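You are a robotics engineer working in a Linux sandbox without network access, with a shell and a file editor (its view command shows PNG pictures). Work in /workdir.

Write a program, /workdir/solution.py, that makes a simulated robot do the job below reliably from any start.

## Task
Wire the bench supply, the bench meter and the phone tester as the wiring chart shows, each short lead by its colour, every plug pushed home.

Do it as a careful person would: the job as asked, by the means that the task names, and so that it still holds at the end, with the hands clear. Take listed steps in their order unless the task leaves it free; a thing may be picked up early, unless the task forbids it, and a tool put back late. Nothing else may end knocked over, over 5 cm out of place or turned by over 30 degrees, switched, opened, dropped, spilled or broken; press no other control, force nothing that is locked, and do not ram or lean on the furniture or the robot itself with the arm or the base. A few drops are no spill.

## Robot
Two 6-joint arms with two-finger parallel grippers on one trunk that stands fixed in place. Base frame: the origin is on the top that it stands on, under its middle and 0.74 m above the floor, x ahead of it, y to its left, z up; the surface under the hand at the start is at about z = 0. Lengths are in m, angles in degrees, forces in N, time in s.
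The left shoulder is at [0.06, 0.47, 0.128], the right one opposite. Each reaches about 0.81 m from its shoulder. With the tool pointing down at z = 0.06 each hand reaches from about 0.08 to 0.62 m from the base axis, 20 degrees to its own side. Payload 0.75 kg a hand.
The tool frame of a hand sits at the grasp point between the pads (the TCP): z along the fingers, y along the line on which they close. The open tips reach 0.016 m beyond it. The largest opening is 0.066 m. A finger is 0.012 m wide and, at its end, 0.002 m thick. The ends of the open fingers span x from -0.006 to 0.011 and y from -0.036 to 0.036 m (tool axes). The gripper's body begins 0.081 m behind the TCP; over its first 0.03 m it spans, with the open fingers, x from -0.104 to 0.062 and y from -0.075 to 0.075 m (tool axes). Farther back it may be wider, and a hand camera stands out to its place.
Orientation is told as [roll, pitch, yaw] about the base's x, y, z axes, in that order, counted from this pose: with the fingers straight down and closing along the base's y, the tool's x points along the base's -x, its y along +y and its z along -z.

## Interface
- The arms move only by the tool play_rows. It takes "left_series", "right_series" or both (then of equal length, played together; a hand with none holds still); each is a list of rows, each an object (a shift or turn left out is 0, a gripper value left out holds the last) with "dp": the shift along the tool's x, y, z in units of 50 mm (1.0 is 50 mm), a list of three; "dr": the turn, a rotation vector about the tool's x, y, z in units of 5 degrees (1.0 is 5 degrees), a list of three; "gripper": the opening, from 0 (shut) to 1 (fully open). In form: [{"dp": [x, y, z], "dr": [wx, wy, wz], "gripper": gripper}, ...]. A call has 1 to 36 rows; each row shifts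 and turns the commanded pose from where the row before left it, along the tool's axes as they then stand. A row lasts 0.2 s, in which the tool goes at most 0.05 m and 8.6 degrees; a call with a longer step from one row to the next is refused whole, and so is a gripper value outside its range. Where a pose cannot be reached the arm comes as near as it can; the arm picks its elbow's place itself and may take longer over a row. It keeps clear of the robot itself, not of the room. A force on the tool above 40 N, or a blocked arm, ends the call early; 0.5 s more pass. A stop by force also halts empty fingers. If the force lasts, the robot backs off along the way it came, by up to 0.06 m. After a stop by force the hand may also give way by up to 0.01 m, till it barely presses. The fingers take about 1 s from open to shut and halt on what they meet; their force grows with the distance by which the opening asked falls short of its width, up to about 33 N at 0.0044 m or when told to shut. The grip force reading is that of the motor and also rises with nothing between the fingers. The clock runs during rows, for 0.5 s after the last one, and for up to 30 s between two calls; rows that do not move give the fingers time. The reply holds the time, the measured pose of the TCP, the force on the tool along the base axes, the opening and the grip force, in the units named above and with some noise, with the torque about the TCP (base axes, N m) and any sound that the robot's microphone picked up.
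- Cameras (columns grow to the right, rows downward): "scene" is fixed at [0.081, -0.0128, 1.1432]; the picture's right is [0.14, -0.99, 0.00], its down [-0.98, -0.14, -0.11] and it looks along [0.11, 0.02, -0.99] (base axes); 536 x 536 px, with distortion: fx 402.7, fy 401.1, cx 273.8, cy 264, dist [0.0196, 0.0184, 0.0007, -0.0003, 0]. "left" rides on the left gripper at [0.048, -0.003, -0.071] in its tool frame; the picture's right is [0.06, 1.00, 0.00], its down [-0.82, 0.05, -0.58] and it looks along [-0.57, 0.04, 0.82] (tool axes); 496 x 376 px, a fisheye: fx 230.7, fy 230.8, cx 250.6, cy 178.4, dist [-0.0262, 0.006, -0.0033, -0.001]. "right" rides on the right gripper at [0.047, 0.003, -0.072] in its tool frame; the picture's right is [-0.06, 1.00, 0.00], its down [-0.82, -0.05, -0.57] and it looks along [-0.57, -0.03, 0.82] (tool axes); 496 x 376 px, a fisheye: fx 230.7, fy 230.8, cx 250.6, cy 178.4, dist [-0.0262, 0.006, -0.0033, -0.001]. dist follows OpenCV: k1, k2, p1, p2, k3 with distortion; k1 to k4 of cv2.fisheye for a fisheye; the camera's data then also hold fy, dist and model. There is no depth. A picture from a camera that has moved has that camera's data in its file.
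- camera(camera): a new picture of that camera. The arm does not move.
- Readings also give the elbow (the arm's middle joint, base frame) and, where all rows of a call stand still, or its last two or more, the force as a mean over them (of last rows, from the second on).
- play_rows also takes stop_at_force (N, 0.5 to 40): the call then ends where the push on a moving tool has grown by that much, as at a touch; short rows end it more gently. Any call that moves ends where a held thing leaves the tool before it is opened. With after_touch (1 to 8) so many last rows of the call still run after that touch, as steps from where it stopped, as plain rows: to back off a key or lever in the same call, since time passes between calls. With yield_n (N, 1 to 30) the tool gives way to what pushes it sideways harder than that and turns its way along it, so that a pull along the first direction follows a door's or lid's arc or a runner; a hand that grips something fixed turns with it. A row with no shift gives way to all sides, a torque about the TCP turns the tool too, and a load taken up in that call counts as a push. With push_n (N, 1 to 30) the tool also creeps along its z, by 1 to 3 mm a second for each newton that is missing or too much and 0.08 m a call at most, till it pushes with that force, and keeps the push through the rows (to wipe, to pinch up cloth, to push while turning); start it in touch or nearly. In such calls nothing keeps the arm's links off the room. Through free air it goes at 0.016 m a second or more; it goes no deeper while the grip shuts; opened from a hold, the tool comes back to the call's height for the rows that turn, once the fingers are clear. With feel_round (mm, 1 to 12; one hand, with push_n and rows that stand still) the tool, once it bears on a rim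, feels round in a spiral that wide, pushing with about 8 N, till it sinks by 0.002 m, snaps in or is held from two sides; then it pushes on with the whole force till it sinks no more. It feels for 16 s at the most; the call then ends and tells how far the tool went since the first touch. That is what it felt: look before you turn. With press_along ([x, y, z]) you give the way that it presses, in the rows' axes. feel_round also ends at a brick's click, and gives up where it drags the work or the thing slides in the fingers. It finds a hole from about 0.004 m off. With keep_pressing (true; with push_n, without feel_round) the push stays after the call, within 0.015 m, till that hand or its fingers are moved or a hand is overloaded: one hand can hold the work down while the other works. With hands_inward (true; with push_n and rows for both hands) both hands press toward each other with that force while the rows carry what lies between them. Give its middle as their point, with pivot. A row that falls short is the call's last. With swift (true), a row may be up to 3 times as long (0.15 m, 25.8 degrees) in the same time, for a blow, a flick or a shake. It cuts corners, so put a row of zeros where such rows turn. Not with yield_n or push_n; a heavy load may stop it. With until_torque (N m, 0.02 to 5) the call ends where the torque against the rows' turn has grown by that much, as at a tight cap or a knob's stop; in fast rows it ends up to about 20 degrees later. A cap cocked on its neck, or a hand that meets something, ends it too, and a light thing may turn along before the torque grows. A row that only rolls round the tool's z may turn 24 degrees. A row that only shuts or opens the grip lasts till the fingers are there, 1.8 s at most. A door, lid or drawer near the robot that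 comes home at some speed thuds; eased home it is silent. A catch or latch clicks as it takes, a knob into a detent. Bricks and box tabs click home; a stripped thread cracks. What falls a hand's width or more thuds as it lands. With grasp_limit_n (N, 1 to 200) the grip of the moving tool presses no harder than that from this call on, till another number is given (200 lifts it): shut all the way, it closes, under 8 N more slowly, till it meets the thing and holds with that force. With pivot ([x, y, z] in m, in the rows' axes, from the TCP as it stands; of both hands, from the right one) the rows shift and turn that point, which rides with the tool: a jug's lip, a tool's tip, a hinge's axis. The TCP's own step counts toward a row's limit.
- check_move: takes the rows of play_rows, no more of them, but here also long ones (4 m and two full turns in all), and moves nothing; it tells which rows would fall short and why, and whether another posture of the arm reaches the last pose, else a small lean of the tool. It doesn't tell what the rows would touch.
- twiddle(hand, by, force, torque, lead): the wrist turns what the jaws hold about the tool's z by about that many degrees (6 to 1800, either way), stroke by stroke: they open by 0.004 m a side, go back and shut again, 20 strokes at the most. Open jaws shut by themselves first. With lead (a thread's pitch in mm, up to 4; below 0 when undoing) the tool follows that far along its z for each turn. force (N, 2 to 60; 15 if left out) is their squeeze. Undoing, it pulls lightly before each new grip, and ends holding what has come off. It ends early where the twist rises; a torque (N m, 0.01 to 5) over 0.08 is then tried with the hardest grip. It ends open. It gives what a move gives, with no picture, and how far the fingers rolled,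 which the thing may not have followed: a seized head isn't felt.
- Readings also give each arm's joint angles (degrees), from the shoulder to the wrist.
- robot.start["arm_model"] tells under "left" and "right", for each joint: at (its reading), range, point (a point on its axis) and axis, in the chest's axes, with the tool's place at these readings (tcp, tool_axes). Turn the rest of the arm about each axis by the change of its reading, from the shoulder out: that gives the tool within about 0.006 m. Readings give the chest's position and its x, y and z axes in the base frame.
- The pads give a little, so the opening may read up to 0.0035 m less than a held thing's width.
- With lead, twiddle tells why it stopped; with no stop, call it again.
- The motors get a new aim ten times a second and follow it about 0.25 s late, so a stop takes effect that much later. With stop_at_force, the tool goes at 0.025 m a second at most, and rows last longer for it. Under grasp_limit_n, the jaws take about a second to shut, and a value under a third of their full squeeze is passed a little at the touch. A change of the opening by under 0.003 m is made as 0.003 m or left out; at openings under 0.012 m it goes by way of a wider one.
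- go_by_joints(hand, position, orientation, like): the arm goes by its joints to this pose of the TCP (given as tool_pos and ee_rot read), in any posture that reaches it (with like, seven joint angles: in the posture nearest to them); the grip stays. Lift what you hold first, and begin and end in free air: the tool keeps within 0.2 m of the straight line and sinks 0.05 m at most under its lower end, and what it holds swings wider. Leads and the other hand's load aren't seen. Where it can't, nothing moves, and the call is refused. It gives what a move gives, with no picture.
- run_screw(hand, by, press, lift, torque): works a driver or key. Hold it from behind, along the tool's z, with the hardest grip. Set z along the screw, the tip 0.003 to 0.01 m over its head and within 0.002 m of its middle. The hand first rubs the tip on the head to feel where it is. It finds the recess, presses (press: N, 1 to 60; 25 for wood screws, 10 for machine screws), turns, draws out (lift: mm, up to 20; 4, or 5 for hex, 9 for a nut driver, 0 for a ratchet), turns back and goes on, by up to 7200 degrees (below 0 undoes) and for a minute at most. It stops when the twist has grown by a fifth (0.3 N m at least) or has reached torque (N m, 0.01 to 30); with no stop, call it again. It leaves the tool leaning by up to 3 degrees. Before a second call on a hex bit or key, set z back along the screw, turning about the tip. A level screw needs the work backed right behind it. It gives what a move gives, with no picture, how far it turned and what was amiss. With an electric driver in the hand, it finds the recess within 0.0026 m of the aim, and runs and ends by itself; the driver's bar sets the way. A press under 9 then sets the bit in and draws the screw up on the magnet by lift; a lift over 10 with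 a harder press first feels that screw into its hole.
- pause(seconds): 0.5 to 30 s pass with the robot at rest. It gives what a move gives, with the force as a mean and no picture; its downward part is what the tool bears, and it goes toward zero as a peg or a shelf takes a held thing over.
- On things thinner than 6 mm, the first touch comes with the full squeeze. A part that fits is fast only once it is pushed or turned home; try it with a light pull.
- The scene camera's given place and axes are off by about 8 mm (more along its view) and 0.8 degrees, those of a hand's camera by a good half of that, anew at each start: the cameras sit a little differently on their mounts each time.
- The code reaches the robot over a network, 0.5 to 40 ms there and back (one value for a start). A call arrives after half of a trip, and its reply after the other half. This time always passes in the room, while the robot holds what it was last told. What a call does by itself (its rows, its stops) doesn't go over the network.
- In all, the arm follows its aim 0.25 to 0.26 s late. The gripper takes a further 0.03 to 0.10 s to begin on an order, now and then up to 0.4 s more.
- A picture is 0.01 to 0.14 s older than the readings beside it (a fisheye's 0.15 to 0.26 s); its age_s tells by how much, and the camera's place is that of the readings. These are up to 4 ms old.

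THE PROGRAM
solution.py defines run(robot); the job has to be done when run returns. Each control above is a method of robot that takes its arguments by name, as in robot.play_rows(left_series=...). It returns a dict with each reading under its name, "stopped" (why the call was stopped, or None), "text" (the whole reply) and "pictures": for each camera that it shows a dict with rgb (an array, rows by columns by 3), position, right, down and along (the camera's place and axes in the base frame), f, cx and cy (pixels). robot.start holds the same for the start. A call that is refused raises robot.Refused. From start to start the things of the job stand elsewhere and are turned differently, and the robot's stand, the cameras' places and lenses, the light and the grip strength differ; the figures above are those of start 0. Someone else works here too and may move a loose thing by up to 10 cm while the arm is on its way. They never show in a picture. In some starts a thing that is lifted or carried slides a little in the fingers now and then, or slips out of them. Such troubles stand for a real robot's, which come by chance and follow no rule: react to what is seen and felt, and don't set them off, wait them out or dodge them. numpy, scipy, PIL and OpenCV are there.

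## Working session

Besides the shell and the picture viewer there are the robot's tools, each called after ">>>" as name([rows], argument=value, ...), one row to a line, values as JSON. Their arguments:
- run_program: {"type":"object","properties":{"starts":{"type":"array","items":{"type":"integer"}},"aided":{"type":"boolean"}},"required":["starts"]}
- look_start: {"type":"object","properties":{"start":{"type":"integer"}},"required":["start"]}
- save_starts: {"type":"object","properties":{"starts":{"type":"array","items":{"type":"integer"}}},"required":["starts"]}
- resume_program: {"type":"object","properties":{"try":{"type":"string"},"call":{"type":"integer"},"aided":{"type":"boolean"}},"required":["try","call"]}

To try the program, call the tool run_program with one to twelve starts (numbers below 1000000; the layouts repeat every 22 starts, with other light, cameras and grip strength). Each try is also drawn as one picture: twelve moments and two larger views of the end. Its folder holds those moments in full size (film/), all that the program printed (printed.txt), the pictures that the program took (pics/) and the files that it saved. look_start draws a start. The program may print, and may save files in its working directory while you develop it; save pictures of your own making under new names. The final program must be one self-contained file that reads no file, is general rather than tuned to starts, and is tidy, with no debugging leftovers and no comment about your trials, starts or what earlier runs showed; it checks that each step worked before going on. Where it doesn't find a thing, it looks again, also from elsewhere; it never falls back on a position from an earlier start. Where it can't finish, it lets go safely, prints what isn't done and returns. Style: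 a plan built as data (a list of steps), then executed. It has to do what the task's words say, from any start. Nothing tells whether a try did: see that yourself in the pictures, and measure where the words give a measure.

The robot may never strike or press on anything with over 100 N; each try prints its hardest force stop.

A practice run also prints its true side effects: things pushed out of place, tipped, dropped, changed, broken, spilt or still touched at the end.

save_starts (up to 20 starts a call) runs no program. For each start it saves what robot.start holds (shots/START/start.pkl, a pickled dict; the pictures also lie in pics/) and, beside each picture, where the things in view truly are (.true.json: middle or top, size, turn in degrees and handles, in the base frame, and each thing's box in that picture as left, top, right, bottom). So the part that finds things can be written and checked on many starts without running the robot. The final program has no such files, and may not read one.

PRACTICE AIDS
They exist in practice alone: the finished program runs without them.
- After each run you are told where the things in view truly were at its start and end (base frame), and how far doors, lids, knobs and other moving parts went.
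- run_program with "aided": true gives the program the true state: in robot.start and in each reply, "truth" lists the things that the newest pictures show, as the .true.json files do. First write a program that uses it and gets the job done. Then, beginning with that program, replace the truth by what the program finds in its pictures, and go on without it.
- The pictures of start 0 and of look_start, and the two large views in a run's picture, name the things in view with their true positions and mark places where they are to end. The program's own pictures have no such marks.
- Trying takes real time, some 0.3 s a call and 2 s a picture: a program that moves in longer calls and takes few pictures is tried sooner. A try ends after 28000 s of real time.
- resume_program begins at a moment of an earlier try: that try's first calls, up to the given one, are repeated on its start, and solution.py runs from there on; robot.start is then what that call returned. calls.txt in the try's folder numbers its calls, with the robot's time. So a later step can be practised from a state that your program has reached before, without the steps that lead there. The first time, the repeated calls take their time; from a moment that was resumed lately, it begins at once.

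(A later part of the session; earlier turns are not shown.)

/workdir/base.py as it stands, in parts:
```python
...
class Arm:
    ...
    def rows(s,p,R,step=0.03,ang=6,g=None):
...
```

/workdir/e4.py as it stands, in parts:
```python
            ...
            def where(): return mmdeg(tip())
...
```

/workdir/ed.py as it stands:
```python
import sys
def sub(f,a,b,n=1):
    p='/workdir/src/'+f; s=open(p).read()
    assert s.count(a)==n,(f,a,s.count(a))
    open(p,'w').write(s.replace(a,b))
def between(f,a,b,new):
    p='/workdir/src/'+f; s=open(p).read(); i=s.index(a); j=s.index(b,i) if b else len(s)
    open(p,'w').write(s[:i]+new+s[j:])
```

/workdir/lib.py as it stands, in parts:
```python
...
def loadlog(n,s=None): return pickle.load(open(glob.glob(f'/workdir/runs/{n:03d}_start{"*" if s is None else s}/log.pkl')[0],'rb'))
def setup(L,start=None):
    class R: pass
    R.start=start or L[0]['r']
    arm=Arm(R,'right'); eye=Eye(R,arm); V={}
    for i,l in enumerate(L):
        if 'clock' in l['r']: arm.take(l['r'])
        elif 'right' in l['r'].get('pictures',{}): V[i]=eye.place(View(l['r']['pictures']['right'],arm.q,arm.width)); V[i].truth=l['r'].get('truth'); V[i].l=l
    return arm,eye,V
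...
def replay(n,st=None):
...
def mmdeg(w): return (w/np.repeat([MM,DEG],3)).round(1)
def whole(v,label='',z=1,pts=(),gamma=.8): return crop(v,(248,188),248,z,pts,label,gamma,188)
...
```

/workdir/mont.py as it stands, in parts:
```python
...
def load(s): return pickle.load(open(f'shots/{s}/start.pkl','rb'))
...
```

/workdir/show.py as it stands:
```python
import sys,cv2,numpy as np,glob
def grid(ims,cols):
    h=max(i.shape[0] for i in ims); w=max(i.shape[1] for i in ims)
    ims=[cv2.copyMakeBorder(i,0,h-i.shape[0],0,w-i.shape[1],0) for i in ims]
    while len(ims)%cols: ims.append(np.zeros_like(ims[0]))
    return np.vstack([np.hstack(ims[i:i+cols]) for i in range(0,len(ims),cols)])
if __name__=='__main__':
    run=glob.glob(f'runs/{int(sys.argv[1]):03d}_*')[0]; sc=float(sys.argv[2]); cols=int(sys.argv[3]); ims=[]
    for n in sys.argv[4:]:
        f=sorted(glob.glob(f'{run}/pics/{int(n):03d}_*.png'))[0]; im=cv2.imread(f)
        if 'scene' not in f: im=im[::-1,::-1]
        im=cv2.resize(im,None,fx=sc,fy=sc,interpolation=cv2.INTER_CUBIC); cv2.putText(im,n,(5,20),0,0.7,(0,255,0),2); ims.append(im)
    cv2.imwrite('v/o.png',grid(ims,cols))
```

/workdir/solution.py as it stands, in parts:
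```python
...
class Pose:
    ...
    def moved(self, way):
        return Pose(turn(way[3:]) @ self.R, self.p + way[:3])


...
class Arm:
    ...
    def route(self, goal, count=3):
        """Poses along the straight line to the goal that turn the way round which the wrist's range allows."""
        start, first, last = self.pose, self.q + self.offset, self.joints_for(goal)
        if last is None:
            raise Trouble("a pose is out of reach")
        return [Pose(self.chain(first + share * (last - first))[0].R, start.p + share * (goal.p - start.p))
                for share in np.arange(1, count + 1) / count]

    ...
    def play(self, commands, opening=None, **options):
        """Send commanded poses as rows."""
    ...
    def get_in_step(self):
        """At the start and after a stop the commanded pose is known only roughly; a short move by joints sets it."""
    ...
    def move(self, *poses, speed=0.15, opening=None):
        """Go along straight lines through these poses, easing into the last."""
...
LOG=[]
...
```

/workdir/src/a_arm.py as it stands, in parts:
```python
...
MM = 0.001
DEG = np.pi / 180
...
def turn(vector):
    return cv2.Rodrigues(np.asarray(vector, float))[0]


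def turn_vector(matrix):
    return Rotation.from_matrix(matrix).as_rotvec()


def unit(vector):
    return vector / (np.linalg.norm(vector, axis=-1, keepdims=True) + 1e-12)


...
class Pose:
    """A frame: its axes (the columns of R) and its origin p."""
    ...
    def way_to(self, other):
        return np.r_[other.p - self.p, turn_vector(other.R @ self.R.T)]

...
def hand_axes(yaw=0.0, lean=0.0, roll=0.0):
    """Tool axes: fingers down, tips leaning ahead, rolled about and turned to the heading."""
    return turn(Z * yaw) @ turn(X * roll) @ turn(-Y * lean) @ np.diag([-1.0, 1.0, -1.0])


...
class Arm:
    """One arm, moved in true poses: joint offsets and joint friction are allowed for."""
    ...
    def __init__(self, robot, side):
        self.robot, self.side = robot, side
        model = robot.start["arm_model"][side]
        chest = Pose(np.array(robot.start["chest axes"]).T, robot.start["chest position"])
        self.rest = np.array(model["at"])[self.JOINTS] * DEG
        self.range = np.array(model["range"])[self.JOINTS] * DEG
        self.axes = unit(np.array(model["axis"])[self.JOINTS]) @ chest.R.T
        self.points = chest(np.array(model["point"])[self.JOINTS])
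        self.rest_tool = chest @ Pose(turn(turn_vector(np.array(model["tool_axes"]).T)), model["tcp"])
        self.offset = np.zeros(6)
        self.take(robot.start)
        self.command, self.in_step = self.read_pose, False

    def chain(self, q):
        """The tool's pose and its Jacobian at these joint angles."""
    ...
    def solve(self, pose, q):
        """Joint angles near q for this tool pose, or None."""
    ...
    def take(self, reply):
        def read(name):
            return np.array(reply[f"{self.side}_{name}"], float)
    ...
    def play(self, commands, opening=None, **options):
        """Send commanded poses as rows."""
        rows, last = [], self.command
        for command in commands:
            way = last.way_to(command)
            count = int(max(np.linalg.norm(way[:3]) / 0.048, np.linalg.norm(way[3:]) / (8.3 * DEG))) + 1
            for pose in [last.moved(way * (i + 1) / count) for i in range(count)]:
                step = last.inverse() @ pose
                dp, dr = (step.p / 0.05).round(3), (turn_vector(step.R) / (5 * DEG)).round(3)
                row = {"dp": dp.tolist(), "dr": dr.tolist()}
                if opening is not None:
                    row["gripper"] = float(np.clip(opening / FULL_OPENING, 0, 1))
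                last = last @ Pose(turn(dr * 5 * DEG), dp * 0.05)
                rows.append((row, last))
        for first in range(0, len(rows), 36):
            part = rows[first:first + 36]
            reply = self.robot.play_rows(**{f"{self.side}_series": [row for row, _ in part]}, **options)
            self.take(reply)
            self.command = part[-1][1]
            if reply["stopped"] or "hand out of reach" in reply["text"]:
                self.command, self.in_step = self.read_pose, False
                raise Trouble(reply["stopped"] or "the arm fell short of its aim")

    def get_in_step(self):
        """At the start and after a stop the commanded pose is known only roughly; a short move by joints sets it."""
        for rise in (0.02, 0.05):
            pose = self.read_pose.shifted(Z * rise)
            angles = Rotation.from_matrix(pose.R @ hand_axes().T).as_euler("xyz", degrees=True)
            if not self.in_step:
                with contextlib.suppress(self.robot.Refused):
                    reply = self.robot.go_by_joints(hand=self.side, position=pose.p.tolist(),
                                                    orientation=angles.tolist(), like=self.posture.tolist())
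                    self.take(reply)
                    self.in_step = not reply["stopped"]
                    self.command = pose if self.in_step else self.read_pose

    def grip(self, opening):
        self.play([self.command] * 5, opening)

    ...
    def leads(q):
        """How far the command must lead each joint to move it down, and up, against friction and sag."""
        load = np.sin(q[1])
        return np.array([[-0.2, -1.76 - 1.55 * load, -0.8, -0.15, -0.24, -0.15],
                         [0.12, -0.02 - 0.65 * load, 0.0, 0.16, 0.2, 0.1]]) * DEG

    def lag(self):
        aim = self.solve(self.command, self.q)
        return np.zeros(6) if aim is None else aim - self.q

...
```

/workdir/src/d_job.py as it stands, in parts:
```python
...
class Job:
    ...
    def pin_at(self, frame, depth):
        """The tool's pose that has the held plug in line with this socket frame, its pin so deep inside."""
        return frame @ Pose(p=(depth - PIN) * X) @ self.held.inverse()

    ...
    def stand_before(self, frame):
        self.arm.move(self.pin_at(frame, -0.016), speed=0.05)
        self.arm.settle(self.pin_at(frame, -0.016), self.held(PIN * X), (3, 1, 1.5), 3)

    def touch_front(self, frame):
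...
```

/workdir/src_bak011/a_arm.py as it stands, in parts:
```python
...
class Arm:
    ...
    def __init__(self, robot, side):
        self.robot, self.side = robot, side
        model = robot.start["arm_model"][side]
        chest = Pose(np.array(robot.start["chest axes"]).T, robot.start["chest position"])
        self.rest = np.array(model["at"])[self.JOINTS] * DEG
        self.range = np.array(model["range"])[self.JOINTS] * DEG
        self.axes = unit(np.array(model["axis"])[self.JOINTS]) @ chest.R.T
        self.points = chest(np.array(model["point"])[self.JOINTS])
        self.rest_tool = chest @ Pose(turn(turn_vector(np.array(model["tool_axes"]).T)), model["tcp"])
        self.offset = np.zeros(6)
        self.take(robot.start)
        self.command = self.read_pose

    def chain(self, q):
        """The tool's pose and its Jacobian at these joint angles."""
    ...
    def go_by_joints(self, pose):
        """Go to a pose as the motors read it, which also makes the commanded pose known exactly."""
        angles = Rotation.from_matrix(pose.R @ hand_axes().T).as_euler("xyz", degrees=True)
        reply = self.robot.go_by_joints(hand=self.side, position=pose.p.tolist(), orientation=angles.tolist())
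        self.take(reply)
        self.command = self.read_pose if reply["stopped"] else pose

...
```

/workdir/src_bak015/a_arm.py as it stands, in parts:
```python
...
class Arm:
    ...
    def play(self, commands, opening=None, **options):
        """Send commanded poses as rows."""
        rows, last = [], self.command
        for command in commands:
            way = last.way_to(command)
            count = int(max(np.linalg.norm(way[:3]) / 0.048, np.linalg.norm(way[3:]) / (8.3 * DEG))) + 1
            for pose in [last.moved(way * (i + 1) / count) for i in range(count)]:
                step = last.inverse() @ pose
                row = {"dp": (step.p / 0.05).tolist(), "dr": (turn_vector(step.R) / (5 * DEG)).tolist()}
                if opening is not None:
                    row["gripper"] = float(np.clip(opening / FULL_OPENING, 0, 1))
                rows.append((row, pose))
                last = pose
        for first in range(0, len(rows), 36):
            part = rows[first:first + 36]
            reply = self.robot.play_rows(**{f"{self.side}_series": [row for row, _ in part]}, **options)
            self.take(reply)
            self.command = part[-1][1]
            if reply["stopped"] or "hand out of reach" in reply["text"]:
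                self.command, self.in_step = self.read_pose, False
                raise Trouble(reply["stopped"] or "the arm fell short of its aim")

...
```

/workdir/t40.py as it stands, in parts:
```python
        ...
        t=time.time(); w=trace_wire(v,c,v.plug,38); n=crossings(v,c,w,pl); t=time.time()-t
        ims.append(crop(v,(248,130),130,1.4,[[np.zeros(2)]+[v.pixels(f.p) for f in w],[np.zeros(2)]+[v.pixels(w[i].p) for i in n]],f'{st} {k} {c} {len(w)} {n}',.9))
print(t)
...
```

```bash
cd /workdir && cat > lagx.py <<'E'
from lib import *
def extract(n,st):
    L=loadlog(n,st); a,_,_=setup(L[:1]); out=[]
    for i,l in enumerate(L[1:],1):
        if l['name']=='camera': continue
        q0=a.q; a.take(l['r'])
        if l['name']=='go_by_joints':
            a.command=Pose(Rotation.from_euler('xyz',l['k']['orientation'],degrees=True).as_matrix()@hand_axes(),l['k']['position']); print(st,'sync at',i); continue
        for r in l['k']['right_series']: a.command=a.command@Pose(turn(np.array(r['dr'])*5*DEG),np.array(r['dp'])*.05)
        if l['r']['stopped']: a.command=a.read_pose; continue
        out.append(np.r_[i,a.q,a.q-q0,a.lag(),a.read_pose.p,a.width,len(l['k']['right_series']),a.force])
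    return np.array(out)
n=int(sys.argv[1])
D={(n,int(st)):extract(n,int(st)) for st in sys.argv[2:]}
pickle.dump(D,open('lagx.pkl','wb'))
E
cat > lagz.py <<'E'
from lib import *
D=pickle.load(open('lagx.pkl','rb'))
arm=setup(pickle.load(open('cache_s15_85.pkl','rb'))[:1])[0]
def data(key):
    A=D[key]; n,st=key
    contact=set(); last=0
    for l in open(f'runs/{n:03d}_start{st}/out.txt'):
        w=l.split()
        if not w or not w[0].isdigit(): continue
        if w[1] in('probe','touch','try','push'): contact|=set(range(last+1,int(w[0])+(5 if w[1]=='push' else 1)))
        last=int(w[0])
    A=A[[int(i) not in contact for i in A[:,0]]]; q,dq,lag=A[:,1:7],A[:,7:13],A[:,13:19]; M=np.array([Arm.leads(x) for x in q])
    r=lag-np.where(dq>0,M[:,1],M[:,0]); ok=(np.abs(dq)>.12*DEG)&(np.abs(r)<2.5*DEG); B=[]
    for x in q:
        t,J=arm.chain(x); S=np.eye(6); S[:3,3:]=np.cross(np.eye(3),t.p-[.33,-.2,.05]).T; B.append(np.linalg.solve(J,S))
    return A,r,ok,np.array(B)
if __name__=='__main__':
  for st in D:
    A,r,ok,B=data(st); sd=lambda r,m:[int(100*np.sqrt(np.mean(r[m[:,j],j]**2))/DEG) for j in range(6)]
    for part in np.array_split(np.arange(len(A)),int(sys.argv[1]) if len(sys.argv)>1 else 3):
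        m=ok.copy(); m[:part[0]]=0; m[part[-1]:]=0
        x=np.linalg.lstsq(B[m],r[m],rcond=None)[0]; print(st,int(A[part[0],0]),mmdeg(x),sd(r,m),sd(r-B@x,m))
E
cat lib.py | head -40; python3 lagx.py 18 89 104 100 102 && python3 lagz.py 5
```

```text
import glob,pickle,time,sys
for _f in sorted(glob.glob('/workdir/src/[a-z]_*.py')): exec(compile(open(_f).read(),_f,'exec'))
np.set_printoptions(suppress=True,linewidth=200)
from show import grid
def loadlog(n,s=None): return pickle.load(open(glob.glob(f'/workdir/runs/{n:03d}_start{"*" if s is None else s}/log.pkl')[0],'rb'))
def setup(L,start=None):
    class R: pass
    R.start=start or L[0]['r']
    arm=Arm(R,'right'); eye=Eye(R,arm); V={}
    for i,l in enumerate(L):
        if 'clock' in l['r']: arm.take(l['r'])
        elif 'right' in l['r'].get('pictures',{}): V[i]=eye.place(View(l['r']['pictures']['right'],arm.q,arm.width)); V[i].truth=l['r'].get('truth'); V[i].l=l
    return arm,eye,V
def usecal(st,arm,eye,V):
    o,m,F=pickle.load(open('/workdir/cal.pkl','rb'))[st]; arm.offset=o; eye.mount=eye.given_mount.moved(m)
    for v in V.values(): eye.place(v)
    return {n:flat_pose(*f) for n,f in F.items()}
def crop(v,c,r,z,pts=(),label='',gamma=1,ry=None):
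    ry=ry or r; c=np.round(c).astype(int); im=cv2.copyMakeBorder((255*(v.rgb/255)**gamma).astype(np.uint8),200,200,200,200,0)[c[1]+200-ry:c[1]+200+ry,c[0]+200-r:c[0]+200+r,::-1]
    im=cv2.resize(im,None,fx=z,fy=z,interpolation=cv2.INTER_CUBIC)
    for P,col in zip(pts,[(0,255,0),(255,0,255),(0,255,255),(255,255,0)]):
        for p in np.reshape(P,(-1,2)): cv2.circle(im,tuple((((p-c+[r,ry]+.5)*z-.5)*16).astype(int)),16,col,-1,cv2.LINE_AA,4)
    im=im[::-1,::-1].copy(); cv2.putText(im,str(label),(3,14),0,0.45,(0,255,0),1); return im
def replay(n,st=None):
    L=loadlog(n,st); arm,eye,V=setup(L); o,m,_=next(l['cal'] for l in L if 'cal' in l); arm.offset=o; eye.mount=eye.given_mount.moved(m); F={}; P=set()
    for i,l in enumerate(L):
        if 'cal' in l: F={k:flat_pose(*f) for k,f in l['cal'][2].items()}; P=l['plugged']
        if i in V:
            v=eye.place(V[i]); v.fronts=F; v.plugged=P
            if 'plug' in l: v.colour=l['plug'][0]; v.plug=Pose(*l['plug'][1:])
    lines=[l.strip() for l in open(glob.glob(f'/workdir/runs/{n:03d}_start{"*" if st is None else st}/out.txt')[0])]
    return L,V,[(int(l.split()[0]),l) for l in lines if l[:1].isdigit()]
def mmdeg(w): return (w/np.repeat([MM,DEG],3)).round(1)
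def whole(v,label='',z=1,pts=(),gamma=.8): return crop(v,(248,188),248,z,pts,label,gamma,188)
def dbg(*a): print(*a)
def dbg_plug(*a): return ''
89 sync at 2
104 sync at 2
100 sync at 2
102 sync at 2
(18, 89) 3 [-0.2 -0.8 -2.2 -0.2 -0.  -0.2] [13, 46, 46, 32, 42, 44] [11, 42, 37, 19, 30, 25]
(18, 89) 255 [ 0.9 -0.5 -3.1 -0.1 -0.   0. ] [25, 64, 33, 40, 54, 50] [22, 33, 22, 28, 26, 46]
(18, 89) 629 [ 4.1 -0.9 -2.7 -0.1 -0.1 -0.1] [54, 84, 45, 48, 53, 51] [18, 18, 32, 36, 35, 46]
(18, 89) 998 [ 6.1 -1.2 -1.1 -0.5 -0.   0.1] [68, 89, 108, 41, 43, 102] [16, 19, 40, 36, 37, 60]
(18, 89) 1356 [ 6.9 -0.5 -0.2 -0.8 -0.   0.5] [73, 108, 155, 40, 75, 170] [14, 22, 20, 35, 22, 39]
(18, 104) 3 [-0.4 -0.8  0.3  0.1 -0.  -0.1] [12, 49, 71, 21, 49, 27] [11, 35, 43, 21, 36, 24]
(18, 104) 303 [-0.6 -1.3 -3.4  0.  -0.1  0.1] [18, 41, 62, 55, 85, 54] [13, 30, 17, 30, 33, 37]
(18, 104) 666 [ 0.3 -1.3 -7.2 -0.1  0.2  0.1] [34, 94, 54, 66, 138, 57] [14, 12, 17, 29, 30, 39]
(18, 104) 1019 [  0.9  -1.9 -10.1   0.    0.2   0.2] [56, 135, 86, 67, 203, 57] [22, 21, 21, 31, 35, 39]
(18, 104) 1360 [  2.2  -2.8 -12.4   0.1   0.2   0.2] [90, 166, 101, 86, 238, 65] [22, 14, 18, 31, 25, 45]
(18, 100) 3 [ 0.3  0.1  0.1  0.2  0.  -0.1] [19, 44, 70, 22, 42, 29] [16, 43, 70, 23, 39, 29]
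(18, 100) 152 [ 0.6 -1.5 -2.  -0.2  0.  -0.1] [23, 58, 41, 38, 39, 49] [18, 57, 35, 36, 30, 47]
(18, 100) 345 [-1.3 -0.8 -3.5 -0.1 -0.  -0.2] [19, 29, 73, 50, 68, 64] [19, 24, 24, 29, 24, 39]
(18, 100) 502 [-0.4 -1.3 -2.1  0.1  0.1 -0.3] [20, 23, 60, 30, 46, 37] [14, 19, 31, 27, 26, 34]
(18, 100) 696 [-0.7 -1.7 -1.9  0.1  0.2 -0.2] [23, 25, 72, 35, 48, 36] [11, 17, 35, 25, 25, 30]
(18, 102) 3 [-0.1 -0.4  0.3 -0.1 -0.1  0.1] [16, 32, 29, 23, 20, 26] [14, 32, 23, 16, 21, 22]
(18, 102) 126 [-0.5 -0.5  0.1 -0.1 -0.2  0.2] [21, 31, 59, 38, 40, 31] [11, 26, 43, 20, 34, 25]
(18, 102) 270 [-1.6 -1.4 -1.8 -0.1 -0.2  0.5] [28, 55, 68, 46, 57, 40] [14, 53, 22, 23, 23, 31]
(18, 102) 430 [-0.5 -0.9 -1.2 -0.1 -0.2  0.4] [22, 36, 77, 31, 68, 39] [17, 27, 49, 21, 31, 33]
(18, 102) 656 [ 2.6  1.4  2.3  0.1 -0.3  0.6] [20, 49, 50, 41, 36, 87] [18, 44, 30, 30, 26, 44]
```

```bash
cd /workdir && cat > lagh.py <<'E'
from lagz import *
import os
def feats(n,st):
    fn=f'cache_rows_{n}_{st}.pkl'
    if not os.path.exists(fn):
        L=loadlog(n,st); pickle.dump([(l['name'],l.get('k'),{k:v for k,v in l['r'].items() if k!='pictures'}) for l in L],open(fn,'wb'))
    L=pickle.load(open(fn,'rb')); F=collections.defaultdict(lambda:np.zeros((len(L),6))); c=None
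    for i,(name,k,r) in enumerate(L):
        if name=='go_by_joints': c=Pose(Rotation.from_euler('xyz',k['orientation'],degrees=True).as_matrix()@hand_axes(),k['position'])
        if name!='play_rows': continue
        W=[]
        for row in k['right_series']:
            d=c@Pose(turn(np.array(row['dr'])*5*DEG),np.array(row['dp'])*.05); W.append(c.way_to(d)); c=d
        W=np.array(W); nn=np.linalg.norm(W[:,:3],axis=1); W[:,3:]=0; nz=W[nn>1e-6]
        if len(nz):
            F['lastunit'][i]=unit(nz[-1])*MM; F['last'][i]=nz[-1]; F['first'][i]=nz[0]; F['units'][i]=unit(nz).sum(0)*MM; F['callunit'][i]=unit(nz.sum(0))*MM
            for t in (.1,.2,.5,1): F[f'small{t}'][i]=W[nn<t*MM].sum(0); F[f'lastsmall{t}'][i]=nz[-1]*(np.linalg.norm(nz[-1])<t*MM)
        F['force'][i,:3]=np.array(r['right_force'])*MM
    return {k:np.cumsum(v,0) for k,v in F.items()}
R={}
for key in D:
    A,r,ok,B=data(key); F=feats(*key)
    for k,f in F.items():
        g=np.einsum('nij,nj->ni',B,f[A[:,0].astype(int)])[ok]; y=r[ok]; c=g@y/(g@g+1e-18)
        R.setdefault(k,[]).append(f'{c:7.3f} {np.sqrt(np.mean((y-c*g)**2))/np.sqrt(np.mean(y**2)):.2f}')
for k,v in R.items(): print(k.ljust(14),' | '.join(v))
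L=pickle.load(open('cache_rows_18_104.pkl','rb')); print(L[2][2]['text'][:900]); print(L[495][2]['text'][:300]); print(L[495][2].keys())
E
python3 lagh.py
```

```text
lastunit         0.028 0.64 |   0.018 0.94 |  -0.010 0.99 |   0.018 0.96
last            -0.017 0.95 |  -0.022 0.82 |  -0.031 0.89 |  -0.008 0.99
first           -0.001 1.00 |  -0.018 0.49 |  -0.006 0.88 |  -0.001 1.00
units            0.007 0.68 |   0.010 0.82 |   0.002 1.00 |   0.008 0.94
callunit         0.017 0.68 |   0.014 0.96 |  -0.008 0.99 |   0.015 0.96
small0.1         1.816 0.85 |   0.117 1.00 |   4.151 0.89 |   1.151 0.98
lastsmall0.1     1.736 0.90 |   0.287 1.00 |   3.555 0.89 |   1.600 0.97
small0.2         0.313 0.80 |   0.265 0.92 |   0.239 0.99 |   0.649 0.93
lastsmall0.2     0.375 0.80 |   0.447 0.79 |   0.397 0.98 |   0.726 0.93
small0.5         0.061 0.75 |   0.069 0.87 |   0.126 0.96 |   0.105 0.93
lastsmall0.5     0.134 0.70 |   0.158 0.82 |   0.045 1.00 |   0.239 0.93
small1           0.020 0.67 |   0.044 0.67 |   0.020 0.99 |   0.030 0.93
lastsmall1       0.109 0.63 |   0.166 0.59 |   0.066 0.99 |   0.084 0.94
force           -0.002 0.67 |   0.002 0.92 |   0.001 0.94 |   0.000 1.00
clock: 0.9
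left_tool_pos: [0.3003, 0.4702, 0.3227]
left_ee_rot: [0.1, 0.6, 0.0]
left_force: [-0.6, 1.7, -0.5]
left_wrist_torque: [-0.03, -0.19, -0.04]
left_gripper_width: 0.066
left_grip_force: 0.1
left_joint angles: [0.1, -19.4, 0.0, 91.6, -0.1, 108.4, 0.0]
left_elbow: [0.0171, 0.4702, 0.431]
right_tool_pos: [0.3266, -0.3392, 0.3417]
right_ee_rot: [-0.6, 0.9, 0.0]
right_force: [-8.5, -3.5, -10.5]
right_wrist_torque: [0.12, -0.22, 0.02]
right_gripper_width: 0.066
right_grip_force: 0.0
right_joint angles: [26.2, -7.3, 0.0, 76.2, -0.1, 112.2, 26.1]
right_elbow: [0.079, -0.461, 0.4329]
chest position: [0.0001, 0.0001, 0.1279]
chest axes: [[1.0, 0.0, 0.0], [0.0, 1.0, 0.0], [0.0, 0.0, 1.0]]
clock: 741.0
left_tool_pos: [0.2999, 0.47, 0.3225]
left_ee_rot: [0.2, 0.8, -0.1]
left_force: [-0.3, 0.2, 0.8]
left_mean force: [0.13, -0.19, -0.23]
left_wrist_torque: [-0.02, -0.02, -0.02]
left_gripper_width: 0.066
left_grip_force: 0.1
left_joint angles: [0.2, -19.3, 0.0, 91.6, -0.2, 108.6, 0.0]
lef
dict_keys(['stopped', 'text', 'clock', 'left_tool_pos', 'left_ee_rot', 'left_force', 'left_mean force', 'left_wrist_torque', 'left_gripper_width', 'left_grip_force', 'left_joint angles', 'left_elbow', 'right_tool_pos', 'right_ee_rot', 'right_force', 'right_mean force', 'right_wrist_torque', 'right_gripper_width', 'right_grip_force', 'right_joint angles', 'right_elbow', "right joints allow a turn about the tool's z of", 'chest position', 'chest axes'])
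```

```bash
cd /workdir && cat mk.sh && cat > src/exp2.py <<'E'

def _run(robot):
    arm=Arm(robot,'right'); arm.get_in_step()
    def sync(p):
        t=LOG[-1]['r']['clock']; a=arm.read_pose
        try:
            r=robot.go_by_joints(hand='right',position=p.p.tolist(),orientation=Rotation.from_matrix(p.R@hand_axes().T).as_euler('xyz',degrees=True).tolist(),like=arm.posture.tolist())
            arm.take(r); print('sync',round(r['clock']-t,2),mmdeg(a.way_to(arm.read_pose)),r['stopped'],arm.posture[2],r['text'].split('chest axes')[1][55:300])
        except robot.Refused as e: print('refused',e)
    P=Pose(hand_axes(0,20*DEG),(.33,-.2,.10)); arm.move(*arm.route(P),opening=.012); C=arm.command
    def measure(n):
        out=[]
        for s in (1,-1):
            arm.play([C.moved(s*np.array([.015,.015,.015,0,0,0]))]*3); arm.play([C.moved(s*k*np.array([.015,.015,.015,0,0,0])) for k in (.7,.4,.2,.1,0,0)]); out.append(C.way_to(arm.read_pose))
        print(n,mmdeg(np.mean(out,0)))
    print(robot.check_move(right_series=[{'dp':[0,0,0]}])['text'])
    print(robot.check_move(right_series=[{'dp':[-20,0,0]}])['text'])
    sync(C); measure('a'); measure('a'); sync(C); measure('a')
    for k in range(3):
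        for i in range(100): arm.play([C])
        measure('zero')
    sync(C); measure('synced')
    rng=np.random.default_rng(0)
    for k in range(3):
        for i in range(100): arm.play([C.moved(rng.normal(size=6)*np.repeat([MM,.3*DEG],3))])
        measure('small')
    sync(C); measure('synced')
    for z,x in ((.06,.35),(.042,.35),(.042,.365),(.03,.36)):
        arm.move(Pose(P.R,(x,-.2,z)),speed=.05); print(x,z); sync(arm.command); sync(arm.command)
    arm.move(P,speed=.05)
E
sh mk.sh; cat src/exp2.py >> solution.py
```

```text
cd /workdir; cat src/[a-z]_*.py src/dev.py > solution.py; python3 -m py_compile solution.py
```

>>> run_program(starts=[0,104])

```text
start 0: the program ran to its end; ended at 5 s after 4 calls; force stops 0; side effects: none; picture: runs/019_start0/film.png
truly, at the start (base frame, m): short yellow lead middle [0.249, -0.005, 0.003]; yellow test plug middle [0.36, 0.031, 0.006], turned -99.0 degrees; yellow test plug middle [0.348, -0.08, 0.006], turned -101.0 degrees; short blue lead middle [0.225, -0.106, 0.003]; blue test plug middle [0.322, -0.034, 0.006], turned -80.0 degrees; blue test plug middle [0.339, -0.145, 0.006], turned -81.0 degrees; short red lead middle [0.189, -0.166, 0.004]; red test plug middle [0.297, -0.112, 0.006], turned -91.0 degrees; red test plug middle [0.295, -0.224, 0.006], turned -91.0 degrees; short black lead middle [0.229, -0.289, 0.003]; black test plug middle [0.349, -0.289, 0.006], turned -118.0 degrees; black test plug middle [0.297, -0.389, 0.006], turned -118.0 degrees; teal sleeve middle [0.326, 0.485, 0.027], turned -78.0 degrees; black cell shell middle [0.221, 0.48, 0.018], turned -82.0 degrees; steel cradle middle [0.326, 0.37, 0.012], turned -90.0 degrees; orange button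 middle [0.211, 0.37, 0.006], turned -90.0 degrees
truly, at the end (base frame, m): short yellow lead middle [0.249, -0.005, 0.003]; yellow test plug middle [0.36, 0.031, 0.006], turned -99.0 degrees; yellow test plug middle [0.348, -0.08, 0.006], turned -101.0 degrees; short blue lead middle [0.225, -0.106, 0.003]; blue test plug middle [0.322, -0.034, 0.006], turned -80.0 degrees; blue test plug middle [0.339, -0.145, 0.006], turned -81.0 degrees; short red lead middle [0.189, -0.166, 0.004]; red test plug middle [0.297, -0.112, 0.006], turned -91.0 degrees; red test plug middle [0.295, -0.224, 0.006], turned -91.0 degrees; short black lead middle [0.229, -0.289, 0.003]; black test plug middle [0.349, -0.289, 0.006], turned -118.0 degrees; black test plug middle [0.297, -0.389, 0.006], turned -118.0 degrees; bench supply middle [0.461, -0.17, 0.04], turned -90.0 degrees; phone tester middle [0.455, -0.312, 0.047], turned -89.0 degrees; bench meter middle [0.461, -0.035, 0.04], turned -90.0 degrees; wiring chart middle [0.617, -0.177, 0.14], turned -89.0 degrees
every row is in reach
right hand would fall short: row 1 (row 1: the arm is stretched; short by 0.707 m and 0.0 degrees; no clear posture reaches the last pose from here)

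start 104: the program ran to its end; ended at 5 s after 4 calls; force stops 0; side effects: none; picture: runs/019_start104/film.png
truly, at the start (base frame, m): short yellow lead middle [0.153, 0.05, 0.003]; yellow test plug middle [0.253, 0.116, 0.006], turned -84.0 degrees; yellow test plug middle [0.264, 0.004, 0.006], turned -84.0 degrees; short blue lead middle [0.181, -0.084, 0.003]; blue test plug middle [0.299, -0.056, 0.006], turned -104.0 degrees; blue test plug middle [0.271, -0.165, 0.006], turned -104.0 degrees; short red lead middle [0.241, -0.21, 0.003]; red test plug middle [0.357, -0.176, 0.006], turned -102.0 degrees; red test plug middle [0.334, -0.286, 0.006], turned -101.0 degrees; short black lead middle [0.13, -0.232, 0.003]; black test plug middle [0.251, -0.244, 0.006], turned -123.0 degrees; black test plug middle [0.189, -0.337, 0.006], turned -123.0 degrees; teal sleeve middle [0.326, 0.485, 0.027], turned -78.0 degrees; phone tester middle [0.461, -0.305, 0.047], turned -90.0 degrees; black cell shell middle [0.221, 0.48, 0.018], turned -82.0 degrees; steel cradle middle [0.326, 0.37, 0.012], turned -90.0 degrees
truly, at the end (base frame, m): short yellow lead middle [0.153, 0.05, 0.003]; yellow test plug middle [0.253, 0.116, 0.006], turned -84.0 degrees; yellow test plug middle [0.264, 0.004, 0.006], turned -84.0 degrees; short blue lead middle [0.181, -0.084, 0.003]; blue test plug middle [0.299, -0.056, 0.006], turned -104.0 degrees; blue test plug middle [0.271, -0.165, 0.006], turned -104.0 degrees; short red lead middle [0.241, -0.21, 0.003]; red test plug middle [0.357, -0.176, 0.006], turned -102.0 degrees; red test plug middle [0.334, -0.286, 0.006], turned -101.0 degrees; short black lead middle [0.13, -0.232, 0.003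]; black test plug middle [0.251, -0.244, 0.006], turned -123.0 degrees; black test plug middle [0.189, -0.337, 0.006], turned -123.0 degrees; bench supply middle [0.461, -0.17, 0.04], turned -90.0 degrees; phone tester middle [0.461, -0.305, 0.047], turned -90.0 degrees; bench meter middle [0.461, -0.035, 0.04], turned -90.0 degrees; wiring chart middle [0.618, -0.18, 0.14], turned -90.0 degrees
every row is in reach
right hand would fall short: row 1 (row 1: the arm is stretched; short by 0.708 m and 0.0 degrees; no clear posture reaches the last pose from here)
```

```bash
cd /workdir && cat runs/019_start0/out.txt | cut -c1-600; sed -i "s/t=LOG\[-1\]\['r'\]\['clock'\]/t=[l for l in LOG if 'clock' in l['r']][-1]['r']['clock']/; /check_move/d" src/exp2.py && sh mk.sh; cat src/exp2.py >> solution.py
```

```text
4 Traceback (most recent call last): File "solution.py", line 1489, in run try: REC.append(Rec(robot)); _run(REC[0]) ~~~~^^^^^^^^ File "solution.py", line 1509, in _run sync(C); measure('a'); measure('a'); sync(C); measure('a') ~~~~^^^ File "solution.py", line 1496, in sync t=LOG[-1]['r']['clock']; a=arm.read_pose ~~~~~~~~~~~~^^^^^^^^^ KeyError: 'clock'
4 END real s 3 cpu 0
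```

>>> run_program(starts=[104])

```text
start 104: the program ran to its end; ended at 537 s after 663 calls; force stops 0; side effects: none; picture: runs/020_start104/film.png
truly, at the start (base frame, m): short yellow lead middle [0.153, 0.05, 0.003]; yellow test plug middle [0.253, 0.116, 0.006], turned -84.0 degrees; yellow test plug middle [0.264, 0.004, 0.006], turned -84.0 degrees; short blue lead middle [0.181, -0.084, 0.003]; blue test plug middle [0.299, -0.056, 0.006], turned -104.0 degrees; blue test plug middle [0.271, -0.165, 0.006], turned -104.0 degrees; short red lead middle [0.241, -0.21, 0.003]; red test plug middle [0.357, -0.176, 0.006], turned -102.0 degrees; red test plug middle [0.334, -0.286, 0.006], turned -101.0 degrees; short black lead middle [0.13, -0.232, 0.003]; black test plug middle [0.251, -0.244, 0.006], turned -123.0 degrees; black test plug middle [0.189, -0.337, 0.006], turned -123.0 degrees; teal sleeve middle [0.326, 0.485, 0.027], turned -78.0 degrees; phone tester middle [0.461, -0.305, 0.047], turned -90.0 degrees; black cell shell middle [0.221, 0.48, 0.018], turned -82.0 degrees; steel cradle middle [0.326, 0.37, 0.012], turned -90.0 degrees
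truly, at the end (base frame, m): short yellow lead middle [0.153, 0.05, 0.003]; yellow test plug middle [0.253, 0.116, 0.006], turned -84.0 degrees; yellow test plug middle [0.264, 0.004, 0.006], turned -84.0 degrees; short blue lead middle [0.181, -0.084, 0.003]; blue test plug middle [0.299, -0.056, 0.006], turned -104.0 degrees; blue test plug middle [0.271, -0.165, 0.006], turned -104.0 degrees; short red lead middle [0.241, -0.21, 0.003]; red test plug middle [0.357, -0.176, 0.006], turned -102.0 degrees; red test plug middle [0.334, -0.286, 0.006], turned -101.0 degrees; short black lead middle [0.13, -0.232, 0.003]; black test plug middle [0.251, -0.244, 0.006], turned -123.0 degrees; black test plug middle [0.189, -0.337, 0.006], turned -123.0 degrees; bench supply middle [0.461, -0.17, 0.04], turned -90.0 degrees; phone tester middle [0.461, -0.305, 0.047], turned -90.0 degrees; bench meter middle [0.461, -0.035, 0.04], turned -90.0 degrees; wiring chart middle [0.618, -0.18, 0.14], turned -90.0 degrees
sync 0.7 [-0.2 -0.1 -0.3  0.   0.   0. ] None 0.0 
a [-1.9 -2.1 -8.3 -0.9  0.9 -0.2]
a [-2.3 -2.3 -8.5 -0.9  0.9 -0.3]
sync 0.7 [ 0.5 -0.1  0.3 -0.  -0.   0.1] None 0.0 
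a [-1.7 -2.2 -8.3 -0.9  0.9 -0.2]
zero [-1.4 -2.2 -8.3 -0.9  0.9 -0.2]
zero [-1.7 -2.3 -8.  -0.9  0.9 -0.3]
zero [-1.7 -2.1 -8.  -0.9  0.9 -0.3]
sync 0.7 [ 0.1  0.2  0.1 -0.  -0.1 -0. ] None 0.0 
synced [-1.9 -2.1 -8.1 -0.9  0.9 -0.2]
small [-2.2 -1.4 -8.5 -0.9  0.8 -0.1]
small [-2.7 -2.  -7.9 -0.9  1.  -0.1]
small [-2.4 -1.8 -8.1 -1.   1.  -0. ]
sync 0.8 [0.2 0.1 0.1 0.  0.  0. ] None 0.0 
synced [-1.9 -2.2 -8.5 -1.   0.9 -0.1]
0.35 0.06
sync 0.7 [ 0.1  0.1  0.   0.1 -0.   0. ] None 0.0 
sync 0.8 [0.1 0.1 0.  0.  0.  0. ] None 0.0 
0.35 0.042
sync 0.8 [-0.2 -0.1 -0.2 -0.1  0.1 -0. ] None 0.0 
sync 0.7 [-0.1 -0.1 -0.2  0.   0.   0. ] None 0.0 
0.365 0.042
sync 0.7 [0.3 0.2 0.2 0.  0.  0. ] None 0.0 
sync 0.8 [ 0.2  0.3 -0.1  0.1 -0.1  0. ] None 0.0 
0.36 0.03
sync 0.8 [-0.2 -0.1 -0.2 -0.1  0.  -0. ] None 0.0 
sync 0.7 [-0.1 -0.1 -0.2  0.   0.   0. ] None 0.0
```

```bash
cd /workdir && python3 - <<'E'
from ed import *
f='src/a_arm.py'
between_=open(f).read()
a=between_.index('    def get_in_step(self):'); b=between_.index('    def grip(self, opening):')
s=between_[:a]+'''    def get_in_step(self):
        """Set the commanded pose anew, on the spot: the robot does not tell it, and it strays from the sum of the rows."""
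        angles = Rotation.from_matrix(self.command.R @ hand_axes().T).as_euler("xyz", degrees=True)
        with contextlib.suppress(self.robot.Refused):
            reply = self.robot.go_by_joints(hand=self.side, position=self.command.p.tolist(),
                                            orientation=angles.tolist(), like=self.posture.tolist())
            self.take(reply)
            if reply["stopped"]:
                self.command = self.read_pose

'''+between_[b:]
open(f,'w').write(s)
sub(f,'self.command, self.in_step = self.read_pose, False\n\n    def chain','self.command = self.read_pose\n\n    def chain')
sub(f,'self.command, self.in_step = self.read_pose, False','self.command = self.read_pose')
sub(f,'''                dp, dr = (step.p / 0.05).round(3), (turn_vector(step.R) / (5 * DEG)).round(3)
                row = {"dp": dp.tolist(), "dr": dr.tolist()}
''','''                row = {"dp": (step.p / 0.05).tolist(), "dr": (turn_vector(step.R) / (5 * DEG)).tolist()}
''')
sub(f,'''                last = last @ Pose(turn(dr * 5 * DEG), dp * 0.05)
                rows.append((row, last))
''','''                rows.append((row, pose))
                last = pose
''')
sub('src/d_job.py','''        self.arm.move(self.pin_at(frame, -0.016), speed=0.05)
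''','''        self.arm.move(self.pin_at(frame, -0.016), speed=0.05)
        self.arm.get_in_step()
''')
E
grep -n in_step src/*.py; for a in "88 690 720" "105 745 808" "90 620 634" "91 658 672"; do set -- $a; echo "--- $1"; awk -v a=$2 -v b=$3 '$1>=a && $1<=b' runs/018_start$1/out.txt | cut -c1-130; done
```

```text
src/a_arm.py:90:        self.command, self.in_step = self.read_pose, False
src/a_arm.py:171:                self.command, self.in_step = self.read_pose, False
src/a_arm.py:174:    def get_in_step(self):
src/d_job.py:130:        self.arm.get_in_step()
src/exp2.py:3:    arm=Arm(robot,'right'); arm.get_in_step()
--- 88
696 examine blue 2 0.95 [385.1 -347.3 4.8 4.9 14.3 -24.9]
696 grips 0 inf
696 grips 1 inf
696 grips 2 inf
696 grips 3 inf
696 pull blue 21 72 True
701 spot blue [0.385 -0.348] -25 to [0.359 -0.396] -40
714 grasp [-3.4 1.1 -0.4 0.7 -0.4 -0.2]
715 TROUBLE stopped in row 1 (right hand): the force on the tool passed its limit at 49 N (the readings are from after the stop); 
719 == blue plug home in tester ID
--- 105
746 search blue [([0.386, -0.326], -12)]
749 wire blue 39 [11, 12, 13, 14, 15, 16, 17, 18, 19, 20, 21, 22, 23, 24, 25, 26, 27, 28]
749 pull blue 165 144 False
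752 spot blue [0.386 -0.326] -12 to [0.355 -0.386] -40
765 grasp [-6.1 4.8 0.6 1.3 -0.3 -0.5]
766 TROUBLE stopped in row 1 (right hand): the force on the tool passed its limit at 47 N (the readings are from after the stop); 
770 == blue plug home in tester ID
774 front tester [459.6 -307.8] 0.6
774 in socket ('tester', 'ID') 0.0 [0. 0. 0. 0. 0. 0.]
777 search blue [([0.236, -0.026], 79)]
780 wire blue 35 []
783 search blue [([0.236, -0.025], 80)]
786 search blue [([0.383, -0.325], -18)]
789 wire blue 35 [2, 3, 4, 5, 6, 24, 25, 26]
789 pull blue 75 128 False
792 spot blue [0.383 -0.325] -18 to [0.355 -0.386] -40
802 grasp [0.6 1. 2.6 0.2 -0.4 0.1]
803 width 0.0025
804 TROUBLE stopped in row 16 (right hand): the held thing left the tool; the commanded pose is now the measured one
808 == blue plug home in tester ID
--- 90
620 push 15.3 0.0 [2.6 -0. -1.3 -0.7 0.6 -3.1] [-30. -16. 10.]
621 push 13.8 2.0 [2.9 0.1 -1.3 -0.7 0.6 -3.] [-28. -14. 11.]
622 push 13.6 2.5 [3.4 0.1 -1.2 -0.7 0.6 -2.9] [-28. -16. 8.]
623 push 13.8 3.0 [3.9 0. -1.4 -0.7 0.6 -2.9] [-26. -14. 9.]
624 push 14.0 0.0 [3.9 0.1 -1.4 -0.7 0.6 -3.] [-28. -14. 11.]
625 push 13.6 2.0 [4.2 0.1 -1.4 -0.7 0.6 -3.] [-28. -14. 10.]
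626 push 13.7 2.5 [4.8 -0.2 -1.4 -0.8 0.6 -2.9] [-27. -14. 9.]
627 push 13.4 0.0 [4.8 -0.1 -1.4 -0.7 0.6 -3.] [-28. -14. 11.]
628 push 13.0 2.0 [5.1 -0. -1.4 -0.7 0.7 -3.] [-27. -14. 12.]
629 push 13.0 2.5 [5.4 -0. -1.5 -0.8 0.8 -2.7] [-28. -15. 9.]
630 push 13.2 3.0 [5.6 0.1 -1.6 -0.9 0.7 -2.3] [-25. -11. 12.]
631 push 15.0 3.0 [5.8 0.1 -1.7 -1.1 0.6 -2.1] [-27. -13. 10.]
632 TROUBLE stopped in row 4 (right hand): the force on the tool passed its limit at 40 N (the readings are from after the stop); 
--- 91
658 push 14.8 3.0 [2.3 0.3 -1.5 -0.2 1. -0.5] [-31. -2. 7.]
659 push 14.6 0.0 [2.5 0.4 -1.7 -0.2 1. -0.5] [-33. -2. 11.]
660 push 13.4 2.0 [2.9 0.5 -1.7 -0. 1. -0.] [-25. 0. 8.]
661 push 15.0 2.5 [3.4 0.4 -1.5 -0.1 1.1 -0.3] [-28. -0. 5.]
662 push 16.4 0.0 [3.8 0.4 -1.5 -0.1 1.1 -0.3] [-35. -2. 6.]
663 push 14.9 2.0 [4.3 0.4 -1.5 -0.3 1. -0.3] [-31. -1. 9.]
664 push 14.7 0.0 [4.3 0.4 -1.5 -0.3 1. -0.3] [-30. -2. 9.]
665 push 14.9 2.0 [4.8 0.4 -1.5 -0.2 1. -0.4] [-33. -1. 6.]
666 push 14.8 2.5 [5.3 0.4 -1.3 -0.2 0.9 -0.3] [-30. -1. 6.]
667 push 15.0 0.0 [5.4 0.5 -1.3 -0.2 0.9 -0.3] [-31. -1. 8.]
668 push 15.3 2.0 [5.9 0.4 -1.3 -0. 1. -0.2] [-33. -1. 6.]
669 push 15.2 2.5 [6.1 1.4 -1.5 0. 1. 0.] [-27. 1. 8.]
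670 TROUBLE stopped in row 14 (right hand): the force on the tool passed its limit at 40 N (the readings are from after the stop);Traceback (most recent call last):
  File "<stdin>", line 17, in <module>
  File "/workdir/ed.py", line 3, in sub
    p='/workdir/src/'+f; s=open(p).read()
                           ~~~~^^^
FileNotFoundError: [Errno 2] No such file or directory: '/workdir/src/src/a_arm.py'
```

```bash
cd /workdir && python3 - <<'E'
from ed import *
f='a_arm.py'
sub(f,'self.command, self.in_step = self.read_pose, False\n\n    def chain','self.command = self.read_pose\n\n    def chain')
sub(f,'self.command, self.in_step = self.read_pose, False','self.command = self.read_pose')
sub(f,'''                dp, dr = (step.p / 0.05).round(3), (turn_vector(step.R) / (5 * DEG)).round(3)
                row = {"dp": dp.tolist(), "dr": dr.tolist()}
''','''                row = {"dp": (step.p / 0.05).tolist(), "dr": (turn_vector(step.R) / (5 * DEG)).tolist()}
''')
sub(f,'''                last = last @ Pose(turn(dr * 5 * DEG), dp * 0.05)
                rows.append((row, last))
''','''                rows.append((row, pose))
                last = pose
''')
sub('d_job.py','''        self.arm.move(self.pin_at(frame, -0.016), speed=0.05)
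''','''        self.arm.move(self.pin_at(frame, -0.016), speed=0.05)
        self.arm.get_in_step()
''')
E
grep -n in_step src/?_*.py; cat vw.py; python3 - <<'E'
from lib import *
out=[]
for st,ks,g in ((88,None,714),(105,None,765)):
    L,V,lines=replay(18,st); ks=[k for k in V if k<g][-3:]
    out+=[whole(V[k],f'{st} {k}') for k in ks]
    for i in range(g-10,g+2):
        r=L[i]['r']
        if 'clock' in r: print(st,i,r['right_tool_pos'],r['right_ee_rot'],r['right_force'],r['right_gripper_width'])
cv2.imwrite('v/o.png',np.vstack([np.hstack(out[:3]),np.hstack(out[3:])]))
E
```

```text
src/a_arm.py:173:    def get_in_step(self):
src/d_job.py:130:        self.arm.get_in_step()
src/d_job.py:551:        self.arm.get_in_step()
# python3 vw.py RUN START from to [cols] [scale]  | or list of calls with commas
from lib import *
n,st=int(sys.argv[1]),int(sys.argv[2]); L,V,T=replay(n,st)
if ',' in sys.argv[3]: ks=[int(k) for k in sys.argv[3].split(',') if k]; a=sys.argv[4:]
else: ks=[k for k in V if int(sys.argv[3])<=k<=int(sys.argv[4])]; a=sys.argv[5:]
cols=int(a[0]) if a else 3; z=float(a[1]) if len(a)>1 else 1
print([(k,V[k].tool.p.round(3).tolist()) for k in ks])
cv2.imwrite('v/o.png',grid([whole(V[k],k,z) for k in ks],cols))
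88 704 [0.29, -0.2847, 0.0273] [0.4, 0.1, 140.6] [0.1, 0.8, 4.6] 0.0151
88 705 [0.2911, -0.2844, 0.0273] [0.1, 0.3, 140.7] [-5.5, -2.9, 2.2] 0.0151
88 706 [0.2917, -0.2843, 0.0279] [0.1, 0.3, 140.7] [-5.6, -3.2, -1.8] 0.0151
88 707 [0.2919, -0.2852, 0.0279] [0.3, 0.2, 140.7] [-3.9, -2.7, -1.1] 0.0151
88 708 [0.2905, -0.2848, 0.0167] [-0.1, 0.2, 140.4] [-1.3, 0.1, 18.6] 0.0157
88 709 [0.2908, -0.2845, 0.0168] [-0.5, 0.1, 140.4] [-4.6, -1.4, 16.2] 0.0167
88 710 [0.2909, -0.2843, 0.0168] [-0.7, 0.4, 140.4] [-6.9, -3.9, 21.6] 0.0173
88 711 [0.2909, -0.2843, 0.0168] [-1.2, 0.2, 140.7] [-10.8, -3.6, 24.5] 0.0175
88 712 [0.2908, -0.2845, 0.0168] [-0.2, 0.4, 140.4] [-17.3, -7.0, 14.9] 0.0165
88 713 [0.2913, -0.2839, 0.0167] [-0.4, 0.4, 140.8] [-12.3, -0.9, 26.2] 0.0173
88 714 [0.2913, -0.2838, 0.0167] [-0.5, 0.3, 141.0] [-16.5, -0.2, 26.8] 0.0178
88 715 [0.2926, -0.2843, 0.0171] [-1.4, 0.4, 140.9] [0.0, -0.3, 1.1] 0.014
105 755 [0.2234, -0.2549, 0.0254] [1.5, -0.3, -66.8] [0.2, 1.4, 4.4] 0.0148
105 756 [0.2248, -0.2534, 0.0276] [2.3, 0.2, -66.6] [2.4, 4.6, -4.6] 0.0148
105 757 [0.2251, -0.2545, 0.0272] [2.3, 0.2, -66.6] [2.4, 4.6, -2.0] 0.0148
105 758 [0.2262, -0.2552, 0.0274] [2.3, 0.3, -66.6] [2.0, 3.4, -1.7] 0.0148
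105 759 [0.2234, -0.2539, 0.0154] [2.0, 0.0, -66.6] [-3.9, -1.7, 21.5] 0.0155
105 760 [0.2235, -0.254, 0.0153] [1.8, 0.3, -66.6] [-4.4, -3.5, 14.5] 0.0155
105 761 [0.2235, -0.2539, 0.0154] [1.9, 0.1, -66.5] [-6.1, -0.9, 11.7] 0.0157
105 762 [0.2232, -0.254, 0.0154] [2.1, 0.3, -66.3] [-1.4, 7.3, 13.6] 0.0153
105 763 [0.2232, -0.254, 0.0154] [2.1, 0.4, -66.3] [-5.7, 6.3, 11.8] 0.0153
105 764 [0.2235, -0.254, 0.0154] [2.2, 0.5, -66.3] [-6.5, 5.0, 20.1] 0.0158
105 765 [0.2234, -0.254, 0.0154] [2.2, 0.5, -66.3] [-12.0, -0.4, 20.4] 0.0158
105 766 [0.2214, -0.2554, 0.0153] [1.6, 0.1, -66.0] [0.0, -2.0, 0.0] 0.0072
```

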